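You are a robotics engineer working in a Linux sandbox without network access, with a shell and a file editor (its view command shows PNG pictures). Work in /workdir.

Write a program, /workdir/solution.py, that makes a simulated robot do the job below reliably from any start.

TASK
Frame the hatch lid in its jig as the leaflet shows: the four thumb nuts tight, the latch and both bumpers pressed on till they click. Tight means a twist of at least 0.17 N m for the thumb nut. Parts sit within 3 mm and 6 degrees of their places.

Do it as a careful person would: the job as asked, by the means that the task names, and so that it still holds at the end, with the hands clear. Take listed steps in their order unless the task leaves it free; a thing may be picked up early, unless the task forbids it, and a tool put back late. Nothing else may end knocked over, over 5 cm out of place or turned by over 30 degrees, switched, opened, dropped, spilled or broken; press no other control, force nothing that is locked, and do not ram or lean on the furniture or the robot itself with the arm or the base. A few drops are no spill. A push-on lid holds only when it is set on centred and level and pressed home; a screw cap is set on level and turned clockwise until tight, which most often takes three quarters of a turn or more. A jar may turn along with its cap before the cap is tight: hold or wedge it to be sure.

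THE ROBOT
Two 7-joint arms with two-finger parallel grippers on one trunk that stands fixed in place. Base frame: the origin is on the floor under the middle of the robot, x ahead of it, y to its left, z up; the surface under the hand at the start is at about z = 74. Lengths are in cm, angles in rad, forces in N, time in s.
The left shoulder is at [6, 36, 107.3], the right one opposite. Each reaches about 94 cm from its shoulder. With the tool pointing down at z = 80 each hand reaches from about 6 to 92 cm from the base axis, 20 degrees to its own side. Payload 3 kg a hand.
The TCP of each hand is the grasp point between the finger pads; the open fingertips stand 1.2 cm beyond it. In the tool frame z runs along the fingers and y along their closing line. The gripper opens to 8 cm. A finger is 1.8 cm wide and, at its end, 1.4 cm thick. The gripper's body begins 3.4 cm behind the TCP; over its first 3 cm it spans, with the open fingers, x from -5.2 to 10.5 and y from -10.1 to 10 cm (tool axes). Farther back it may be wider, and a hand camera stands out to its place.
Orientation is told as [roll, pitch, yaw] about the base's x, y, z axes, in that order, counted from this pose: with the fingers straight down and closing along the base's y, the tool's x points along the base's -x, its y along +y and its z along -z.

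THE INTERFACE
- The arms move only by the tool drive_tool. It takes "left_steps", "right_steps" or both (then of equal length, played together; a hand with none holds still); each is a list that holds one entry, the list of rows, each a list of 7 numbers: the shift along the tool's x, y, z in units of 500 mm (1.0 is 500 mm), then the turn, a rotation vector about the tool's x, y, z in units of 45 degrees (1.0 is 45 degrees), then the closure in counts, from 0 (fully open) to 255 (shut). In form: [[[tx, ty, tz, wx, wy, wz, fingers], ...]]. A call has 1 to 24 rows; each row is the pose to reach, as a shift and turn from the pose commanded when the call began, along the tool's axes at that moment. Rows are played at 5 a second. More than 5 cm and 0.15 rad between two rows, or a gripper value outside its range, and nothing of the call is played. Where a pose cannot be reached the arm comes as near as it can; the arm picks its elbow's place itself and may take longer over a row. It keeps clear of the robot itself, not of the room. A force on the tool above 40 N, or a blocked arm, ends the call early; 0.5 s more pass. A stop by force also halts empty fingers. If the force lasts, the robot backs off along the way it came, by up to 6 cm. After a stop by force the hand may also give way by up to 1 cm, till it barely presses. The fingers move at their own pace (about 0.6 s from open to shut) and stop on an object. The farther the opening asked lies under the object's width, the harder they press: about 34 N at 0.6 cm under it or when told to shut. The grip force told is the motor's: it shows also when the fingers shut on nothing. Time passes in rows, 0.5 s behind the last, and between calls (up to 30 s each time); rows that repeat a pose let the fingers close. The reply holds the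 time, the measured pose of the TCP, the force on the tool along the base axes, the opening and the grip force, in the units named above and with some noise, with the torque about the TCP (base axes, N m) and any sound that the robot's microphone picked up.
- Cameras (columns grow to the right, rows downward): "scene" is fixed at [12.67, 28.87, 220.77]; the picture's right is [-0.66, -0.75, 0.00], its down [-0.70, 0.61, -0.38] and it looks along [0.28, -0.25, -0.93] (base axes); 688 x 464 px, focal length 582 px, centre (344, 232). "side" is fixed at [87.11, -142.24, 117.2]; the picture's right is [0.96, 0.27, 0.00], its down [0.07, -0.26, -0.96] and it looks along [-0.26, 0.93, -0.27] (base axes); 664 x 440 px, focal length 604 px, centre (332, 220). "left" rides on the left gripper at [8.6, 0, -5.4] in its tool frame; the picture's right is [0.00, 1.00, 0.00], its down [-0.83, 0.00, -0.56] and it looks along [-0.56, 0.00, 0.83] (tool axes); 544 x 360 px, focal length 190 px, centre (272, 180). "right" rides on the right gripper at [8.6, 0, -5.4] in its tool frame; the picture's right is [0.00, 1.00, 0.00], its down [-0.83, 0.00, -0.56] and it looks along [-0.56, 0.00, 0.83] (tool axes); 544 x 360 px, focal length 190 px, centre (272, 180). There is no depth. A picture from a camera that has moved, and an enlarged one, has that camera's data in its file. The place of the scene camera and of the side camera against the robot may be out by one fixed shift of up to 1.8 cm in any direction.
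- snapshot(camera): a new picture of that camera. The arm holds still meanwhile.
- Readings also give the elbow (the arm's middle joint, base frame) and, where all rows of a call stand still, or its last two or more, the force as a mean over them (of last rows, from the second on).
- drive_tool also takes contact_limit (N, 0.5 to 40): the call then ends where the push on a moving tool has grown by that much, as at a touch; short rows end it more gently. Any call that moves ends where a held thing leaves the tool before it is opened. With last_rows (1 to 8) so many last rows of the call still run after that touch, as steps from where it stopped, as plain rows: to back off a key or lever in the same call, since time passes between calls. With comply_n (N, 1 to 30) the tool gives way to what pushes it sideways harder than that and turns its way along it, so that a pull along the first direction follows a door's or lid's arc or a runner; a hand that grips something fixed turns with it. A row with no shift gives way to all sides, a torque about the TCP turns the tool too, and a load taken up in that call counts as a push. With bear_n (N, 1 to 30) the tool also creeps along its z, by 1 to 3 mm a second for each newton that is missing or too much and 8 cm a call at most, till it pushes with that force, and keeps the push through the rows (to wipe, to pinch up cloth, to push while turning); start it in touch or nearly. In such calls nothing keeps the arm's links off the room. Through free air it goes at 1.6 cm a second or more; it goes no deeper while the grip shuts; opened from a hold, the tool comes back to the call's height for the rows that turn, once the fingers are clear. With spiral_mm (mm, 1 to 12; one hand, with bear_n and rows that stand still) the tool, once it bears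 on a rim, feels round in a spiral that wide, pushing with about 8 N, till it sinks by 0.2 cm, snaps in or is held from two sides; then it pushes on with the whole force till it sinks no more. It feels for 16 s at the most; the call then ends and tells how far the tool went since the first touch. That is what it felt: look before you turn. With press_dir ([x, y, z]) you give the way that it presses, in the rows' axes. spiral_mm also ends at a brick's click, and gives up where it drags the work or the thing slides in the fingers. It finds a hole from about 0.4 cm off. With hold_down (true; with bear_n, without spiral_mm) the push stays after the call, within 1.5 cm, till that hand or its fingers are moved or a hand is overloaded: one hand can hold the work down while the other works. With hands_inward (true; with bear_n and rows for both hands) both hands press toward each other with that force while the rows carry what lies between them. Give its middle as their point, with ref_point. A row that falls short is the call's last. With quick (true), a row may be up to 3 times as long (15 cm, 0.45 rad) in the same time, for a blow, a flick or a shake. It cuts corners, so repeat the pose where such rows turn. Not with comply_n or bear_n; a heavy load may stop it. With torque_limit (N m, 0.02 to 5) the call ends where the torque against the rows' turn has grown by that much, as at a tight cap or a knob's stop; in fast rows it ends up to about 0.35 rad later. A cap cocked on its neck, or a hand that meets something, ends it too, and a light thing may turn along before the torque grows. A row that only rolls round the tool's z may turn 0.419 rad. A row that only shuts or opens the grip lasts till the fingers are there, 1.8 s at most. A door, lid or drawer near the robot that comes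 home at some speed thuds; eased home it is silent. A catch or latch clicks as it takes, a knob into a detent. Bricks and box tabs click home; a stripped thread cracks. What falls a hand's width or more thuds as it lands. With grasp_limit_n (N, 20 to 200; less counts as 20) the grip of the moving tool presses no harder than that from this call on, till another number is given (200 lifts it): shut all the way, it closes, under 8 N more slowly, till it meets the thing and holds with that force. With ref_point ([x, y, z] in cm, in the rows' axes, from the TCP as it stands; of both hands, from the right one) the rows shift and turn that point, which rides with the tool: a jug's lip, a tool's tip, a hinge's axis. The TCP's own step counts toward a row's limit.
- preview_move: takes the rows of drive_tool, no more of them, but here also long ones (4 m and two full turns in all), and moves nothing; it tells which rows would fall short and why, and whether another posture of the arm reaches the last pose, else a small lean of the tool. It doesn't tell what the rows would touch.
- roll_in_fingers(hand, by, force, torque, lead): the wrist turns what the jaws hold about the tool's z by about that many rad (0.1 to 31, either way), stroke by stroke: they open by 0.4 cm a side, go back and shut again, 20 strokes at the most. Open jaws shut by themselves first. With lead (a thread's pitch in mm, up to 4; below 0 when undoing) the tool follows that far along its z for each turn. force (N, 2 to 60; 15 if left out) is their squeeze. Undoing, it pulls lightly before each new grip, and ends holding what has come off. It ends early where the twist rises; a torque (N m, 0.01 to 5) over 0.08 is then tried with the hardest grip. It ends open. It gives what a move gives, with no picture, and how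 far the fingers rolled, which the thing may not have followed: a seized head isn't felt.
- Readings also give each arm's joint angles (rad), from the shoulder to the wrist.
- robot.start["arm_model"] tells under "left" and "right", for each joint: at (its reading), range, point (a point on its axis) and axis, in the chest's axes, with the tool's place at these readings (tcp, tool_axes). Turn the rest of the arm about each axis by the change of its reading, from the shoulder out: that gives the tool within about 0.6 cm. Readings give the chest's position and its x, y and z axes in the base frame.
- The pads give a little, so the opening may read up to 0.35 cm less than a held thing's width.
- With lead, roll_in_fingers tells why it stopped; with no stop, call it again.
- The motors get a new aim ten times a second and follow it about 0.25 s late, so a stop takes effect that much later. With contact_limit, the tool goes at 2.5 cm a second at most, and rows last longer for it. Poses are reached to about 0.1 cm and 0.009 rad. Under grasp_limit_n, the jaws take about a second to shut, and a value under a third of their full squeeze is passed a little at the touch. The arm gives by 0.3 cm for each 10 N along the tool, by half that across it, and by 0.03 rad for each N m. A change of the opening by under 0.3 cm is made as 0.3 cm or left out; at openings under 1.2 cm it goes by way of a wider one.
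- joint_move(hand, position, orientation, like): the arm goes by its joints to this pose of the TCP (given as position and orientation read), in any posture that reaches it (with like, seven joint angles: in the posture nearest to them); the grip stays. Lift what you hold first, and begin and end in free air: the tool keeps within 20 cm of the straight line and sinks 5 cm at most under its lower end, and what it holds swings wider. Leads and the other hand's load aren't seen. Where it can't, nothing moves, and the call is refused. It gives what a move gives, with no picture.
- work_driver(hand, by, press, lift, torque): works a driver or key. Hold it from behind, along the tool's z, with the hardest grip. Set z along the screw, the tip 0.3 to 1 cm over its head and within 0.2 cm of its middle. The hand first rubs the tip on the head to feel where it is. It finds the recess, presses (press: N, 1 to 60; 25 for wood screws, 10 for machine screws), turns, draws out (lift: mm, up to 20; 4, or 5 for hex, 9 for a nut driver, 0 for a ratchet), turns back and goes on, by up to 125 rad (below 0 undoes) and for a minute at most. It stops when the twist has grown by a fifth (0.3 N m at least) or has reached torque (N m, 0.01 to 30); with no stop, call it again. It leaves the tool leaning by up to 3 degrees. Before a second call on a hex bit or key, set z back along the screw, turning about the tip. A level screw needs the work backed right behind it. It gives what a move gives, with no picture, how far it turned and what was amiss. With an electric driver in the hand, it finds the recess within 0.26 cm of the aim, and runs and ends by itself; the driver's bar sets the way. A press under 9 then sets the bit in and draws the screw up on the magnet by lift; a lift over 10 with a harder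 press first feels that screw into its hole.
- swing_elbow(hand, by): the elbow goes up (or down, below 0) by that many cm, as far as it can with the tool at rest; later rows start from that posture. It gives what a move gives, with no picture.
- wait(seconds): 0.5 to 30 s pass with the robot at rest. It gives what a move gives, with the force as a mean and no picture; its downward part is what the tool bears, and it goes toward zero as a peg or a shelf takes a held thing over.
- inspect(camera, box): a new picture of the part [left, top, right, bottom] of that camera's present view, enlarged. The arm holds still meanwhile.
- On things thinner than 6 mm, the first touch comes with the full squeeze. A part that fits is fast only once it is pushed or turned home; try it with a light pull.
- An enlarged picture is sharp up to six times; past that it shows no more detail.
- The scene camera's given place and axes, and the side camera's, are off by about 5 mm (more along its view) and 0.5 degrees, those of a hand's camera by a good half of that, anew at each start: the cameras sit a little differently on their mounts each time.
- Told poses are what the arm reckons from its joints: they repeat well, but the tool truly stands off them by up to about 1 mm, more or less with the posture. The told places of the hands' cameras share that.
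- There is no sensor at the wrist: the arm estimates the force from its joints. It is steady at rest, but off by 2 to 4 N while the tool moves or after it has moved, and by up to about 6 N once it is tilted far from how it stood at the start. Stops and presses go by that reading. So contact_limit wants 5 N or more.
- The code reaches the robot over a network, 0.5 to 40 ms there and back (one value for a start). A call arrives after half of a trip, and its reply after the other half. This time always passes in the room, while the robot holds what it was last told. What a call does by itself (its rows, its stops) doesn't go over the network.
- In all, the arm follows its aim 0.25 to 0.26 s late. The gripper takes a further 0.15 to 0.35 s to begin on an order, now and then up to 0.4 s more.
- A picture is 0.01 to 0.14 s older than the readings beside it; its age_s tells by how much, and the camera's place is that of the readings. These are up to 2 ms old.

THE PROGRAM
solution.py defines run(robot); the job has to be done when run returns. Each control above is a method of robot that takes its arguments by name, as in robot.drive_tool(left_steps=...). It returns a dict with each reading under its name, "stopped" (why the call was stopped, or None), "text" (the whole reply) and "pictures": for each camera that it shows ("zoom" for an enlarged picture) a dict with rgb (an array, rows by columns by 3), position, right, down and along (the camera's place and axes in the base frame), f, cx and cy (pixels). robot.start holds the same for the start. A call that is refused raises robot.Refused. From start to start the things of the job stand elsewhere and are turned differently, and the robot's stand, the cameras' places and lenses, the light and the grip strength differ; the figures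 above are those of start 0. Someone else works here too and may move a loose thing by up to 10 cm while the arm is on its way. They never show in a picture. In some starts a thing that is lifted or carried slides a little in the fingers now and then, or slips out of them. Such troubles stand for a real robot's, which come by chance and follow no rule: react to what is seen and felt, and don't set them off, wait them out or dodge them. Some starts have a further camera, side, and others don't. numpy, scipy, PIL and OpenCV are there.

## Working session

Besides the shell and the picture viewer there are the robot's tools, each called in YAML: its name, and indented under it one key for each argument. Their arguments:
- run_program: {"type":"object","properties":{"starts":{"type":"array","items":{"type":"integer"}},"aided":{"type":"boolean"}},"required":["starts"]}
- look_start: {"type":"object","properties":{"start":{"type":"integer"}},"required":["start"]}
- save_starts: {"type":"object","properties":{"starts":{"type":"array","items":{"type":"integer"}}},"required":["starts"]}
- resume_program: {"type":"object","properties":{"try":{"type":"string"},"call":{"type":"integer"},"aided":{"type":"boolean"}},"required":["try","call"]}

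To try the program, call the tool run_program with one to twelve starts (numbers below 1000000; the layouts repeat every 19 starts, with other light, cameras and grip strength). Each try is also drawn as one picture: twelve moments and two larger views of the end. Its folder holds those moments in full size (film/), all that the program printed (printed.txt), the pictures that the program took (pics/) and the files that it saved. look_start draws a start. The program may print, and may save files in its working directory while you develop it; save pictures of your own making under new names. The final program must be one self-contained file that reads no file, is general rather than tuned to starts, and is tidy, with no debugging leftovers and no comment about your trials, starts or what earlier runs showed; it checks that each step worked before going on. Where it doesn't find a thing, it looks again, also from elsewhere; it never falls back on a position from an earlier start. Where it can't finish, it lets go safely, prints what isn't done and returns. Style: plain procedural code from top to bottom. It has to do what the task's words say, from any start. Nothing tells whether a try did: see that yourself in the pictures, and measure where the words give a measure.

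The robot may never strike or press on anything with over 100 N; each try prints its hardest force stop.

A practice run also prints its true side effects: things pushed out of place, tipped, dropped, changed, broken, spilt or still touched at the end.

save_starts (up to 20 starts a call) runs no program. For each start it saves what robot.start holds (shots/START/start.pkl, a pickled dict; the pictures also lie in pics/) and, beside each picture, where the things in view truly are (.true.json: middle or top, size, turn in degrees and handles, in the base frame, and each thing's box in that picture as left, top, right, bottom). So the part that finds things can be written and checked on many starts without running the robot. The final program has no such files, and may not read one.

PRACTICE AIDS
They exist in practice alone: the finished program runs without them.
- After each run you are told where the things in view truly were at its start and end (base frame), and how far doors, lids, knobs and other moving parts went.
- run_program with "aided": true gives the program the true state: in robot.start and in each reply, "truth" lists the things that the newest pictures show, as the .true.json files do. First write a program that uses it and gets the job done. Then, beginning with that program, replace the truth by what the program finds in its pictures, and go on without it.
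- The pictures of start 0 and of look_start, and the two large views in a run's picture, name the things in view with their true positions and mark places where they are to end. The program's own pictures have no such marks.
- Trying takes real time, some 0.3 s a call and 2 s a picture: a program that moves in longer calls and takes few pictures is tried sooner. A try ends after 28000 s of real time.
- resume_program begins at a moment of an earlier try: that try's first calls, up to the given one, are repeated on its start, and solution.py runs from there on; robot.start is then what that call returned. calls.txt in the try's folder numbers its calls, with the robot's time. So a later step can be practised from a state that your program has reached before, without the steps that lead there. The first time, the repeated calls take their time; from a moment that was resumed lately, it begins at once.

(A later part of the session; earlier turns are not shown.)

```bash
cd /workdir && cat src/10_head.py src/20_build.py src/40_motion.py
```

```text
"""Frames the hatch lid in its jig, in the order of the leaflet.

The hand cameras do all the seeing: edge models of the parts and of the lid are
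fitted to their pictures, on the table, in the fingers and in place.
Lengths are in cm, angles in rad, forces in N. A pose is a 4 x 4 matrix.
"""
import itertools

import cv2
import numpy as np
from scipy import ndimage
from scipy.optimize import least_squares
from scipy.spatial import ConvexHull
from scipy.spatial.transform import Rotation

PI = np.pi


# ------------------------------------------------------------------ poses

def frame(x=0.0, y=0.0, z=0.0, yaw=0.0):
    c, s = np.cos(yaw), np.sin(yaw)
    return np.array([[c, -s, 0, x], [s, c, 0, y], [0, 0, 1, z], [0, 0, 0, 1.0]])


def nudge(step):
    """The pose that shifts by step[:3] and turns by the rotation vector step[3:]."""
    pose = np.eye(4)
    pose[:3, :3] = Rotation.from_rotvec(np.array(step[3:6], float)).as_matrix()
    pose[:3, 3] = step[:3]
    return pose


def inverse(pose):
    out = np.eye(4)
    out[:3, :3] = pose[:3, :3].T
    out[:3, 3] = -pose[:3, :3].T @ pose[:3, 3]
    return out


def between(a, b):
    """The shift and the turn that lead from pose a to pose b, in a's axes."""
    step = inverse(a) @ b
    return np.r_[step[:3, 3], Rotation.from_matrix(step[:3, :3]).as_rotvec()]


def apply(pose, points):
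    return np.asarray(points, float) @ pose[:3, :3].T + pose[:3, 3]


def heading(pose):
    return np.arctan2(pose[1, 0], pose[0, 0])


def level(pose):
    return frame(*pose[:3, 3], heading(pose))


def tilt(pose):
    return float(np.arccos(np.clip(pose[2, 2], -1, 1)))


def wrap(angle):
    return (angle + PI) % (2 * PI) - PI


def length(vector):
    return float(np.linalg.norm(vector))


# ------------------------------------------------------------------ edge models

def new_shape():
    """Edge points with their directions, round posts, and the convex solids that hide them."""
    return dict(points=np.zeros((0, 3)), along=np.zeros((0, 3)), posts=[], solids=[], corners=[])


def add_line(shape, a, b, step=0.25):
    a, b = np.array(a, float), np.array(b, float)
    count = max(2, int(length(b - a) / step))
    share = (np.arange(count) + 1.0)[:, None] / (count + 1)
    shape["points"] = np.r_[shape["points"], a + share * (b - a)]
    shape["along"] = np.r_[shape["along"], np.tile((b - a) / length(b - a), (count, 1))]


def add_outline(shape, outline, z, step=0.25):
    for a, b in zip(outline, outline[1:] + outline[:1]):
        add_line(shape, (*a, z), (*b, z), step)


def add_ring(shape, x, y, z, radius, count=20):
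    turn = (np.arange(count) + 0.5) * 2 * PI / count
    c, s, zero = np.cos(turn), np.sin(turn), np.zeros(count)
    shape["points"] = np.r_[shape["points"], np.c_[x + radius * c, y + radius * s, zero + z]]
    shape["along"] = np.r_[shape["along"], np.c_[-s, c, zero]]


def add_solid(shape, corners):
    corners = np.array(corners, float)
    planes = ConvexHull(corners).equations
    shape["solids"].append(planes[np.unique(planes.round(4) + 0.0, axis=0, return_index=True)[1]])
    shape["corners"].append(corners)


def add_prism(shape, outline, z0, z1):
    add_solid(shape, [(x, y, z) for x, y in outline for z in (z0, z1)])


def add_post(shape, x, y, z0, z1, r0, r1):
    turn = np.arange(12) * PI / 6
    add_solid(shape, [(x + r * np.cos(t), y + r * np.sin(t), z) for t in turn for z, r in ((z0, r0), (z1, r1))])
    shape["posts"].append((x, y, z0, z1, r0, r1))


def add_shape(shape, other, pose):
    """Adds another shape that stands upright at pose."""
    shape["points"] = np.r_[shape["points"], apply(pose, other["points"])]
    shape["along"] = np.r_[shape["along"], other["along"] @ pose[:3, :3].T]
    shape["solids"] += [planes @ inverse(pose) for planes in other["solids"]]
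    shape["corners"] += [apply(pose, corners) for corners in other["corners"]]
    for x, y, z0, z1, r0, r1 in other["posts"]:
        x, y, z = apply(pose, (x, y, 0))
        shape["posts"].append((x, y, z + z0, z + z1, r0, r1))
    return shape


def rectangle(x0, x1, y0, y1):
    return [(x0, y0), (x1, y0), (x1, y1), (x0, y1)]



# ------------------------------------------------------------------ the arms

HANDS = ("left", "right")
SIDE = {"left": 1, "right": -1}
DOWN = np.diag([-1.0, 1.0, -1.0, 1.0])
TIP = 1.2                 # from the TCP to the fingertips
STRETCH = (24.0, 71.4)    # least and most distance from the shoulder to the wrist
TURN = 2.6                # most turn of the wrist from the middle of its range
state = {}


class Trouble(Exception):
    """A step did not work out."""


class Slip(Trouble):
    """The held part has left the fingers."""


def call(control, **arguments):
    """Works a control of the robot and keeps its readings."""
    reply = getattr(state["robot"], control)(**arguments)
    state["readings"].update({name: value for name, value in reply.items() if name != "pictures"})
    state["heard"] += str(reply.get("heard", ""))
    return reply


def reading(hand, name):
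    return np.array(state["readings"][f"{hand}_{name}"], float)


def tool_at(x, y, z, yaw=0.0, pitch=0.0, roll=0.0):
    pose = frame(x, y, z)
    pose[:3, :3] = Rotation.from_euler("xyz", (roll, pitch, yaw)).as_matrix()
    return pose @ DOWN


def tool(hand):
    return tool_at(*reading(hand, "position"), *reading(hand, "orientation")[::-1])


def raised(pose, height):
    return frame(z=height) @ pose


def posture(hand, poses):
    """For tool poses: the distance from the shoulder to the wrist, and the wrist's turn from its middle."""
    axis = poses[..., :3, 2]
    flange = poses[..., :3, 3] - state["shoulder"][hand] - 20.7 * axis
    out = flange * (1, 1, 0)
    out = out - axis * (out * axis).sum(-1, keepdims=True)
    out = out / np.linalg.norm(out, axis=-1, keepdims=True)
    turn = SIDE[hand] * PI / 4 - np.arctan2((out * poses[..., :3, 1]).sum(-1), -(out * poses[..., :3, 0]).sum(-1))
    return np.linalg.norm(flange - 8.8 * out, axis=-1), wrap(turn)


def to_polar(hand, pose):
    """A tool pose as radius, azimuth and height about the shoulder, and turn, pitch and roll of the wrist."""
    x, y = pose[:2, 3] - state["shoulder"][hand][:2]
    roll, pitch, yaw = Rotation.from_matrix((pose @ DOWN)[:3, :3]).as_euler("xyz")
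    azimuth = np.arctan2(y, x)
    return np.array([np.hypot(x, y), azimuth, pose[2, 3], wrap(yaw - azimuth + SIDE[hand] * PI / 4), pitch, roll])


def from_polar(hand, polar):
    radius, azimuth, z, turn, pitch, roll = polar
    x, y = state["shoulder"][hand][:2] + radius * np.array([np.cos(azimuth), np.sin(azimuth)])
    return tool_at(x, y, z, turn + azimuth - SIDE[hand] * PI / 4, pitch, roll)


def within_reach(hand, pose):
    """The pose, drawn toward the shoulder or pushed away from it until the arm reaches it with ease."""
    for _ in range(3):
        stretch = posture(hand, pose)[0]
        pose = from_polar(hand, to_polar(hand, pose) + [np.clip(stretch, STRETCH[0], STRETCH[1] - 2) - stretch, 0, 0, 0, 0, 0])
    return pose


def arc(hand, start, goal):
    """Poses that swing round the shoulder from start to goal."""
    a, b = to_polar(hand, start), to_polar(hand, goal)
    count = int(max(length(goal[:3, 3] - start[:3, 3]) / 2, length(b[3:] - a[3:]) / 0.1)) + 2
    return [within_reach(hand, from_polar(hand, polar)) for polar in np.linspace(a, b, count)[1:-1]]


def paced(poses, pace):
    """Rows along the way through the poses, at most pace cm apart, easing in and out."""
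    steps = [between(a, b) for a, b in zip(poses, poses[1:])]
    ends = np.cumsum([0] + [max(length(step[:3]) / pace, length(step[3:]) / min(0.125, 0.04 * pace), 1e-6) for step in steps])
    weights = np.ones(int(np.ceil(ends[-1])))
    if len(weights) > 2:
        weights = np.r_[0.5, weights[1:], 0.5]
    places = np.interp(np.cumsum(weights) / weights.sum() * ends[-1], ends, np.arange(len(ends)))
    return [poses[i] @ nudge(steps[i] * (place - i)) for place in places for i in [min(int(place), len(steps) - 1)]]


def play(hand, poses, **options):
    """Drives the tool through the poses, a row each; gives the last reply.

    Rows count from the commanded pose, round which the joints stick a little; state["aim"] follows it.
    """
    unit = np.array([50, 50, 50, PI / 4, PI / 4, PI / 4])
    for first in range(0, len(poses), 24):
        chunk = poses[first:first + 24]
        rows = [[*map(float, between(state["aim"][hand], pose) / unit), state["closure"][hand]] for pose in chunk]
        reply = call("drive_tool", **{f"{hand}_steps": [rows]}, **options)
        miss = between(chunk[-1], tool(hand))
        off = reply["stopped"] or "bear_n" in options or length(miss[:3]) > 0.18 or length(miss[3:]) > 0.02
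        state["aim"][hand] = tool(hand) if off else chunk[-1] @ nudge(0.35 * miss)
        if hand in state["held"] and not holds(hand, state["held"][hand]["kind"]):
            part = state["held"].pop(hand)
            part["pose"] = tool(hand) @ part["in_hand"]
            raise Slip(f"the {part['kind']} slipped out of the fingers")
        if reply["stopped"]:
            break
    return reply


def move(hand, *goals, pace=4.0, **options):
    return play(hand, paced([state["aim"][hand], *goals], pace), **options)


def settle(hand, goal, points, tolerance):
    """Creeps up on the goal until the points, which ride with the tool, are over their places; gives the miss."""
    for attempt in range(9):
        miss = np.linalg.norm((apply(tool(hand), points) - apply(goal, points)) * (1, 1, 0.3), axis=1).max()
        if miss < tolerance * (1 + 0.12 * attempt) or attempt == 8:
            return miss
        if move(hand, goal, pace=0.5, contact_limit=10)["stopped"]:
            raise Trouble(f"the {hand} hand met something")


def choose_opening(hand, opening):
    """Sets the opening that the next rows ask for."""
    state["closure"][hand] = float(np.clip(255 * (1 - opening / 8), 0, 255))


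def set_fingers(hand, opening):
    choose_opening(hand, opening)
    play(hand, [state["aim"][hand]])


def width(hand):
    return float(reading(hand, "gripper_width"))


def holds(hand, kind):
    return width(hand) > 0.3 * PINCHES[kind][0]


# ------------------------------------------------------------------ the hand cameras

def camera_pose(picture):
    pose = np.eye(4)
    pose[:3, :3] = Rotation.from_matrix(np.array([picture["right"], picture["down"], picture["along"]]).T).as_matrix()
    pose[:3, 3] = picture["position"]
    return pose


def take(hand, box):
    """An enlarged picture of a box of the hand's camera, as a view with the camera's corrected pose."""
    picture = call("inspect", camera=hand, box=[float(edge) for edge in box])["pictures"]["zoom"]
    told = camera_pose(picture)
    return dict(rgb=picture["rgb"], f=picture["f"], centre=np.array([picture["cx"], picture["cy"]]),
                camera=told @ state["mount_error"][hand], hand=[(hand_shape(width(hand)), tool(hand))])


def views_of(hand, points, zoom=1.0):
    """Views that cover the points, enlarged at least zoom times."""
    lens = state["lens"][hand]
    size = lens["size"]
    pixel, depth = project(dict(lens, camera=tool(hand) @ state["mount"][hand] @ state["mount_error"][hand]), points)
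    pixel = np.clip(pixel[depth > 1], 0, size)
    if not len(pixel):
        return []
    low, extent = pixel.min(0), np.ptp(pixel, axis=0) + 1
    tiles = np.ceil(extent / size * zoom - 0.1).clip(1).astype(int)
    box = size * np.clip((extent / tiles / size).max() * 1.06, 1 / 6, 1)
    views = []
    for tile in itertools.product(*map(range, tiles)):
        corner = np.clip(low + (np.array(tile) + 0.5) * extent / tiles - box / 2, 0, size - box)
        views.append(take(hand, [*corner, *(corner + box)]))
    return views


def begin(robot):
    start = robot.start
    state.update(robot=robot, readings={name: value for name, value in start.items() if name != "pictures"},
                 aim={}, closure={}, shoulder={}, mount={}, mount_error={}, lens={}, held={}, heard="", setbacks=0,
                 working=None, lost_at=None, table=74.0, wall=np.inf, lid=None, leaflet=None, parts=[], bare=np.zeros(MAP_SIZE, bool))
    for hand in HANDS:
        picture = start["pictures"][hand] if hand in start["pictures"] else call("snapshot", camera=hand)["pictures"][hand]
        state["aim"][hand], state["closure"][hand] = tool(hand), 0.0
        state["shoulder"][hand] = np.array(start["chest position"]) + start["arm_model"][hand]["point"][1]
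        state["mount"][hand] = inverse(tool(hand)) @ camera_pose(picture)
        state["mount_error"][hand] = np.eye(4)
        state["lens"][hand] = dict(f=picture["f"], centre=np.array([picture["cx"], picture["cy"]]),
                                   size=np.array(picture["rgb"].shape[1::-1], float))
```

```bash
cd /workdir && cat src/50_map.py src/55_room.py src/60_survey.py
```

```text
# ------------------------------------------------------------------ finding things on the table

CELL = 0.25      # side of a cell of the table maps
SYMMETRY = {"short tube": 2, "long tube": 2, "rib": 2, "nut": 0, "bumper": 0}    # like turns; 0: round
TIPPED = {"nut": (0.9, PI / 2, PI), "bumper": (PI / 2, PI)}    # tilts at which the round parts can come to lie


def hand_mask(view):
    """1 where the picture is free of the hand."""
    free = np.ones(view["rgb"].shape[:2], np.uint8)
    for shape, pose in view["hand"]:
        for corners in shape["corners"]:
            hull = cv2.convexHull(np.clip(project(view, apply(pose, corners))[0], -9000, 9000).astype(np.int32))
            cv2.fillConvexPoly(free, hull, 0)
    return cv2.erode(free, np.ones((5, 5)), borderValue=0)


def laid_flat(views, area, z, cell):
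    """Lays views from one place on the level plane at z, over the area (x0, x1, y0, y1).

    Gives for each cell its three tones and how much brighter it is than its surroundings, and whether it was seen.
    """
    x, y = np.meshgrid(np.arange(area[0], area[1], cell), np.arange(area[2], area[3], cell), indexing="ij")
    points = np.dstack([x, y, np.full(x.shape, z)])
    total, count = np.zeros(x.shape + (4,), np.float32), np.zeros(x.shape, np.float32)
    for view in views:
        pixel = (project(view, points)[0] - 0.5).astype(np.float32)
        seen = cv2.remap(hand_mask(view), pixel, None, cv2.INTER_NEAREST) > 0
        if seen.any():
            tone = cv2.remap(tones(view), pixel, None, cv2.INTER_LINEAR, borderMode=cv2.BORDER_REFLECT)
            usual = cv2.medianBlur((tone[..., 0] * 44).astype(np.uint8), 33) / 44
            total += seen[..., None] * np.dstack([tone, tone[..., 0] - usual])
            count += seen
    return total / np.maximum(count, 1)[..., None], count > 0


def table_map(views, area, z):
    """For each cell of the area: how wood-coloured it is, how much it stands out as a small thing, and whether it was seen."""
    tone, seen = laid_flat(views, area, z, CELL)
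    warmth, glare = tone[..., 1].copy(), tone[..., 3]
    wood = cv2.morphologyEx(warmth, cv2.MORPH_CLOSE, cv2.getStructuringElement(cv2.MORPH_ELLIPSE, (25, 25)))
    stands_out = np.clip((wood - warmth + 0.5 * np.maximum(glare - 0.1, 0) - 0.07) / 0.16, 0, 1) * seen
    return warmth, np.float32(stands_out), seen


def stencil(outline, yaw, margin=0.0, radius=0.0):
    """The turned outline, grown by margin, as a square picture round its origin that spans at least radius."""
    corners = np.array(outline) @ frame(yaw=yaw)[:2, :2].T
    half = int(max(np.linalg.norm(corners, axis=1).max() + 3.5, radius) / CELL)
    out = np.zeros((2 * half + 1,) * 2, np.uint8)
    cv2.fillPoly(out, [np.rint((corners[:, ::-1] / CELL + half) * 16).astype(np.int32)], 1, shift=4)
    return np.float32(ndimage.distance_transform_edt(out == 0) * CELL <= margin) if margin else np.float32(out)


def slide(layer, kernel):
    return cv2.filter2D(layer, -1, kernel, borderType=cv2.BORDER_CONSTANT)


def spots(stands_out, kind):
    """Cells and turns at which the kind's outline fits things that stand out, each with the area that it explains."""
    outline, turns = SHAPES[kind]["face"], SYMMETRY.get(kind, 1)
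    size = np.ptp(outline, axis=0).max()
    yaws = np.arange(0, 2 * PI / turns, min(0.9 / size, 0.2)) if turns else [0.0]
    best, best_yaw = np.full(stands_out.shape, -1.0, np.float32), np.zeros(stands_out.shape)
    for yaw in yaws:
        inner = stencil(outline, yaw)
        score = slide(stands_out, (inner - (stencil(outline, yaw, 1.2) - stencil(outline, yaw, 0.4))) / inner.sum())
        best, best_yaw = np.maximum(best, score), np.where(score > best, yaw, best_yaw)
    peaks = np.argwhere((best > 0.3) & (best == ndimage.maximum_filter(best, 9)))
    return [((best[i, j] - 0.3) * inner.sum(), i, j, best_yaw[i, j]) for i, j in peaks]


def footprint(kind, pose):
    """Points that cover the part's outline, on the table."""
    inner = stencil(SHAPES[kind]["face"], 0.0)
    return apply(pose, np.c_[(np.argwhere(inner[::2, ::2] > 0) * 2 - len(inner) // 2) * CELL, [0] * int(inner[::2, ::2].sum())])[:, :2]


def gap(a, b):
    """The least distance between two sets of points."""
    return float(np.linalg.norm(a[:, None] - b[None], axis=2).min())


def fit_flat(kind, pose, views):
    """Fits a part that lies flat near the pose, and tries it turned round where its outline leaves doubt."""
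    turn = 0.9 / np.ptp(SHAPES[kind]["face"], axis=0).max() if SYMMETRY.get(kind, 1) else 0
    yaws = {"hinge": (0, PI), "latch": (0, PI / 2, PI, -PI / 2)}.get(kind, (0,))
    fits = [fit(SHAPES[kind], pose @ frame(yaw=yaw), views, (0.7, 0.7, 0, 0, 0, turn), (1, 1, 0.04, 0, 0, turn)) for yaw in yaws]
    best, share, count = max(fits, key=lambda found: found[1])
    return raised(best, pose[2, 3] - best[2, 3]), share, count


def find_parts(views, area, kinds):
    """The parts that lie on the table in the area, as seen in views from one place."""
    table, eye = state["table"], views[0]["camera"][:3, 3]
    stands_out = table_map(views, area, table + 1.0)[1]
    guesses = []
    for kind in kinds:
        for explained, i, j, yaw in spots(stands_out, kind):
            seen_at = np.array([area[0] + i * CELL, area[2] + j * CELL]) - eye[:2]
            x, y = eye[:2] + seen_at * (eye[2] - table - SHAPES[kind]["face_z"]) / (eye[2] - table - 1.0)
            guesses.append((explained, kind, frame(x, y, table, yaw)))
    parts, sure = [], []
    for explained, kind, pose in sorted(guesses, key=lambda guess: -guess[0]):
        points = footprint(kind, pose)
        if any(explained < 0.6 * more and gap(points, other) < 0.3 for more, other in sure):
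            continue
        pose, share, count = fit_flat(kind, pose, views)
        if share > (0.34 if kind == "nut" else 0.45) and count > 30:
            parts.append(dict(kind=kind, pose=pose, share=share, merit=(share - 0.33) * explained ** 0.5))
            if share > 0.6:
                sure.append((explained, points))
    return distinct(parts)


def apart(part, others):
    points = footprint(part["kind"], part["pose"])
    return all(gap(points, footprint(other["kind"], other["pose"])) > 0.4 for other in others)


def distinct(parts):
    """Of parts that overlap, the best one."""
    kept = []
    for part in sorted(parts, key=lambda part: -part["merit"]):
        if apart(part, kept):
            kept.append(part)
    return kept


def find_lid(views, area):
    """The pose of the lid, a grey sheet amid the wood, and the share of its edges that were found."""
    warmth, _, seen = table_map(views, area, state["table"] + LID_TOP)
    warmth = np.float32(np.where(seen, warmth, np.median(warmth[seen])))
    best = (-1.0, None)
    for yaw in np.arange(-PI / 2, PI / 2, 0.06):
        inner = stencil(LID["face"], yaw)
        band = stencil(LID["face"], yaw, 2.5) - inner
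        rim = inner - cv2.erode(inner, np.ones((17, 17)))
        score = slide(warmth, band / band.sum() - rim / rim.sum())
        i, j = np.unravel_index(score.argmax(), score.shape)
        if score[i, j] > best[0]:
            best = (score[i, j], frame(area[0] + i * CELL, area[2] + j * CELL, state["table"] + LID_TOP, yaw))
    return fit(LID, best[1], views, (0.7, 0.7, 1.0, 0, 0, 0.04), (1, 1, 1, 0, 0, 0.1))[:2]



def find_leaflet(views, lid):
    """The pose of the leaflet, whose white foot stands on the wood behind the lid; None if it isn't seen."""
    area = (lid[0, 3] + 8, lid[0, 3] + 50, lid[1, 3] - 50, lid[1, 3] + 50)
    warmth, _, seen = table_map(views, area, state["table"])
    warmth = np.float32(np.where(seen, warmth - np.percentile(warmth[seen], 80), -0.1))
    best = (0.12, None)
    for yaw in np.arange(-0.7, 0.7, 0.025):
        sheet, front, back = (stencil(outline, yaw, radius=30) for outline in (
            rectangle(0.3, 3, -21, 21), rectangle(-2.5, 2, -25, 25), rectangle(-0.3, 3, -22.5, 22.5)))
        band = np.maximum(front - back, 0)
        score = slide(warmth, band / band.sum() - sheet / sheet.sum())
        i, j = np.unravel_index(score.argmax(), score.shape)
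        if score[i, j] > best[0]:
            best = (score[i, j], frame(area[0] + i * CELL, area[2] + j * CELL, state["table"], yaw))
    if best[1] is not None:
        return fit(LEAFLET, best[1], views, (0, 2, 0, 0, 0, 0), (0, 1, 0, 0, 0, 0))[0]


# ------------------------------------------------------------------ keeping clear

MAP_CORNER = np.array([0.0, -100.0])
MAP_SIZE = (520, 800)


def cells(points):
    """The index of points in the maps of the whole table."""
    index = np.clip(np.rint((points[..., :2] - MAP_CORNER) / CELL).astype(int), 0, np.array(MAP_SIZE) - 1)
    return index[..., 0], index[..., 1]


def disc(radius):
    return cv2.getStructuringElement(cv2.MORPH_ELLIPSE, (2 * int(radius / CELL) + 1,) * 2)


def standing(skip=None):
    """The parts that are not in a hand, as (shape, pose)."""
    return [(SHAPES[part["kind"]], part["pose"]) for part in state["parts"]
            if part is not skip and all(part is not held for held in state["held"].values())]


def loose(kind):
    return [part for part in state["parts"] if part["kind"] == kind and "slot" not in part]


def height_maps(skip=None):
    """The height of all that is known to stand on the table: as it is, grown a little, and grown more."""
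    things = standing(skip) + [(LID, state["lid"]), (JIG, state["lid"]), (LEAFLET, state["leaflet"])]
    solids = [apply(pose, corners) for shape, pose in things if pose is not None for corners in shape["corners"]]
    top = np.full(MAP_SIZE, state["table"], np.float32)
    for corners in sorted(solids, key=lambda corners: corners[:, 2].max()):
        hull = cv2.convexHull(np.rint((corners[:, :2] - MAP_CORNER)[:, ::-1] / CELL * 16).astype(np.int32))
        cv2.fillConvexPoly(top, hull, float(corners[:, 2].max()), shift=4)
    return top, cv2.dilate(top, disc(0.5)), cv2.dilate(top, disc(1.0))


def grid(x0, x1, y0, y1, z, step):
    xs, ys = (np.linspace(a, b, int(np.ceil(abs(b - a) / step)) + 1) for a, b in ((x0, x1), (y0, y1)))
    return np.array([(x, y, z) for x in xs for y in ys])


def finger_points(opening):
    """Points on the fingers, in the tool's frame."""
    layers = ((TIP, 0, 1.4), (0.2, 1.65, 1.65), (-1.0, 2.1, 2.1), (-2.2, 3.1, 3.1))
    one = np.concatenate([grid(-0.9, 0.9, opening / 2 + a, opening / 2 + b, z, 0.36) for z, a, b in layers])
    return np.r_[one, one * (1, -1, 1)]


BODY_POINTS = np.concatenate([grid(-3.3, 3.3, -10.2, 10.2, -3.4, 1.7), grid(-5.2, -5.2, -6, 6, -3.4, 1.5),
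                              grid(5, 10.8, -2.2, 2.2, -4.2, 1.5)]
                             + [[(7 * x, 7 * y, z) for x, y in circle(1)] for z in (-10, -16, -22)])


def clearance(top, poses, points):
    """For each pose, how far its lowest point stays over the height map."""
    world = points @ np.swapaxes(poses[..., :3, :3], -1, -2) + poses[..., None, :3, 3]
    return (world[..., 2] - top[cells(world)]).min(-1)


def effort(hand, poses, opening, maps):
    """How awkward each tool pose is for the arm; endless where it can't get there or the hand has no room."""
    stretch, turn = posture(hand, poses)
    out, lean = poses[..., :2, 3] - state["shoulder"][hand][:2], poses[..., :2, 2]
    sideways = (out[..., 0] * lean[..., 1] - out[..., 1] * lean[..., 0]) / np.linalg.norm(out, axis=-1)
    spare = TURN - np.abs(turn) - 0.5 * np.abs(sideways) - 0.2 * np.linalg.norm(lean, axis=-1)
    across = -SIDE[hand] * poses[..., 1, 3]
    cost = 0.25 * np.maximum(stretch - 66, 0) + 3 * np.maximum(stretch - 70.5, 0)
    cost += 1.5 * np.maximum(0.5 - spare, 0) + 0.04 * np.maximum(across, 0)
    good = (stretch > STRETCH[0]) & (stretch < STRETCH[1]) & (spare > 0) & (across < 0.6 * poses[..., 0, 3] - 6)
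    good &= (poses[..., 1, :3] @ BODY_POINTS.T).max(-1) + poses[..., 1, 3] < state["wall"] - 1.5
    fingers, chosen = finger_points(opening), poses[good]
    cost[good] += np.where((clearance(maps[0], chosen, fingers) > 0.05) & (clearance(maps[2], chosen, BODY_POINTS) > 0.4),
                           1.5 * (clearance(maps[1], chosen, fingers) < 0.05), np.inf)
    return np.where(good, cost, np.inf)


def raise_elbow(hand):
    """Swings the elbow back up if it has wandered to the side."""
    out, elbow = (reading(hand, name) - state["shoulder"][hand] for name in ("position", "elbow"))
    if abs(out[0] * elbow[1] - out[1] * elbow[0]) > 6 * length(out[:2]):
        call("swing_elbow", hand=hand, by=30)


def travel(hand, goal):
    """Takes the tool to the goal, no higher over all that stands on the table than it has to go."""
    other = HANDS[1 - HANDS.index(hand)]
    if length(tool(other)[:3, 3] - parking(other)[:3, 3]) > 3 and not np.allclose(goal, parking(hand)):
        travel(other, parking(other))
    raise_elbow(hand)
    start, top, part = tool(hand), height_maps()[2], state["held"].get(hand)
    points = np.r_[finger_points(width(hand)), finger_points(8 - state["closure"][hand] * 8 / 255), BODY_POINTS]
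    if part:
        points = np.r_[points, apply(part["in_hand"], SHAPES[part["kind"]]["points"])]
    if not part or part["kind"] not in TIPPED:
        top = np.maximum(top, state["table"] + 2.6)    # a loose part may have been moved into the way
    way = [start, *arc(hand, start, goal), goal]
    heights = np.array([pose[2, 3] for pose in way])
    least = heights + 0.6 - clearance(top, np.array(way), points)
    least = ndimage.grey_dilation(least, structure=-1.5 * np.abs(np.arange(-12, 13)).clip(1) + 1.5, mode="nearest")
    way = [raised(pose, lift) for pose, lift in zip(way, np.maximum(least - heights, 0))]
    reply = move(hand, *way, goal, pace=2.5 if part else 4.2)
    if reply["stopped"] or length(tool(hand)[:3, 3] - goal[:3, 3]) > 1.5:
        raise Trouble(f"the {hand} arm was held up on its way")
    raise_elbow(hand)


def parking(hand):
    return tool_at(38, 40 * SIDE[hand], state["table"] + 28)


# ------------------------------------------------------------------ looking round

def look_down(hand, x, y, height, pitch, area):
    """Brings the camera over a place, or as near as it gets; gives views of the area."""
    pose = tool_at(x, y, state["table"] + height, 0, pitch)
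    pose[:3, 3] -= pose[:3, :3] @ state["mount"][hand][:3, 3]
    choose_opening(hand, 8)
    travel(hand, within_reach(hand, pose))
    return views_of(hand, grid(*area, state["table"], 5), 2.6)


def locate_lid():
    """Finds the lid, and with it the table's height."""
    for hand, x, y in (("left", 56, 6), ("left", 42, 6), ("right", 64, -8), ("right", 50, -25), ("left", 50, 30)):
        area = (x - 18, x + 32, y - 32, y + 32)
        views = look_down(hand, x, y, 40, 0.2, area)
        guess = state["table"]
        for state["table"] in guess + np.array([0.0, -2, 2, -4, 4]):
            pose, share = find_lid(views, area)
            if share > 0.48:
                state.update(lid=pose, table=pose[2, 3] - LID_TOP)
                return
        state["table"] = guess
    raise Trouble("the lid was not found")


def aimed_at(hand, point, turn, pitch, distance):
    """The tool pose at which the camera looks at the point from that distance."""
    pose = from_polar(hand, [*to_polar(hand, tool_at(*point))[:3], turn, pitch, 0])
    pose[:3, 3] = point - pose[:3, :3] @ apply(state["mount"][hand], (0, 0, distance))
    return pose


def reconcile(hand, sights, search):
    """Corrects the lid's pose and the camera's place on the hand so that the sights agree; tells how many do."""
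    lid = state["lid"]
    fits = [fit(LID, lid, views, (search, search, search, 0, 0, search / 30), (1, 1, 1, 0.05, 0.05, 0.05)) for views in sights]
    least = max(0.4, 0.75 * max(share for _, share, _ in fits))
    good = [(views[0]["camera"], seen) for views, (seen, share, _) in zip(sights, fits) if share > least]

    def misses(steps):
        out = [between(lid @ nudge(steps[:6]), camera @ nudge(steps[6:]) @ inverse(camera) @ seen) for camera, seen in good]
        return np.r_[np.ravel(out * np.array([1, 1, 1, 10, 10, 10])), steps[:6] * (0.1, 0.1, 0.1, 10, 10, 1),
                     steps[6:] * (0.1, 0.1, 0.1, 5, 5, 5)]

    if good:
        steps = least_squares(misses, np.zeros(12), loss="soft_l1", f_scale=0.05).x
        state["lid"] = level(lid @ nudge(steps[:6]))
        state["table"] = state["lid"][2, 3] - LID_TOP
        state["mount_error"][hand] = state["mount_error"][hand] @ nudge(steps[6:])
        for view in sum(sights, []):
            view["camera"] = view["camera"] @ nudge(steps[6:])
    return len(good)


def calibrate(hand):
    """Finds how the camera truly sits on the hand, from the lid as seen from several sides."""
    sights, maps = [], height_maps()
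    for distance in (24, 29, 20):
        for number, turn in enumerate(SIDE[hand] * np.array([2.1, 1.0, -0.2, -1.2, -2.1])):
            pitches = (0.3, 0.15, 0, -0.3)[::(-1) ** number]
            poses = np.array([aimed_at(hand, state["lid"][:3, 3], turn, pitch, distance) for pitch in pitches])
            for pose in poses[np.isfinite(effort(hand, poses, 8, maps))][:1]:
                travel(hand, pose)
                sights.append(views_of(hand, apply(state["lid"], LID["points"]), 2.6))
        if sights and reconcile(hand, sights, 0.7) and reconcile(hand, sights, 0.35) >= 3:
            return
    raise Trouble(f"the {hand} camera did not make out the lid")


def off_limits(part):
    """Whether the part would lie in the jig or in the leaflet."""
    points = np.c_[footprint(part["kind"], part["pose"]), np.zeros(len(footprint(part["kind"], part["pose"])))]
    inside = (np.abs(apply(inverse(state["lid"]), points)[:, :2]) < (12, 16)).all(1)
    if state["leaflet"] is not None:
        x, y, _ = apply(inverse(state["leaflet"]), points).T
        inside |= (x > -1.2) & (np.abs(y) < 22)
    return inside.mean() > 0.2


def note_parts(views, area):
    """Notes the loose parts that lie in the area; those that were handled are known better already."""
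    handled = [part for part in state["parts"] if "merit" not in part]
    found = [part for part in find_parts(views, area, SHAPES) if not off_limits(part) and apart(part, handled)]
    state["parts"] = handled + distinct([part for part in state["parts"] if "merit" in part] + found)


def note_wood(views, area):
    """Notes where the table is bare in the area."""
    warmth, stands_out, seen = table_map(views, area, state["table"])
    wood = seen & (stands_out < 0.5) & (warmth > np.percentile(warmth[seen], 80) - 0.2)
    places = np.moveaxis(np.indices(wood.shape), 0, -1) * CELL + (area[0], area[2])
    state["bare"][cells(places[wood])] = True


def survey(hand):
    """Looks over the hand's side of the table for the parts; the left one also finds the leaflet and the wall."""
    x, y = state["lid"][:2, 3]
    far, near = (x + 1, 0.05, (x - 6, x + 36)), (x - 12, 0.3, (x - 28, x + 8))
    stations = [(0, far), (0, near), (35, near), (35, far)] if hand == "left" else [(-35, far), (-35, near)]
    for aside, (ahead, pitch, span) in stations:
        area = (*span, y + aside - 30, y + aside + 30)
        views = look_down(hand, ahead, y + aside, 39, pitch, area)
        if state["leaflet"] is None and span is far[2]:
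            state["leaflet"] = find_leaflet(views, state["lid"])
        note_wood(views, area)
        note_parts(views, area)
    if hand == "left":
        wood = state["bare"].sum(0)
        state["wall"] = MAP_CORNER[1] + CELL * np.flatnonzero(wood > 0.3 * wood.max())[-1]
```

```bash
cd /workdir && ls runs/023_start86 runs/023_start86/film; tail -12 runs/023_start86/calls.txt | cut -c1-250
```

```text
runs/023_start86:
calls.txt
f0006_1_find_lid.jpg
f0036_2_find_leaflet.jpg
film
film.png
log.txt
pics
printed.txt
solution.py
state0052.pkl

runs/023_start86/film:
00_0s.png
01_6s.png
02_6s.png
03_12s.png
04_17s.png
05_26s.png
06_26s.png
07_32s.png
08_43s.png
09_56s.png
10_56s.png
11_59s.png
44 37.0 s inspect
45 37.0 s inspect
46 37.0 s inspect
47 42.8 s drive_tool
48 42.8 s inspect
49 42.9 s inspect
50 42.9 s inspect
51 42.9 s inspect
52 56.0 s drive_tool
53 57.4 s swing_elbow
54 58.1 s drive_tool
55 58.9 s drive_tool
```

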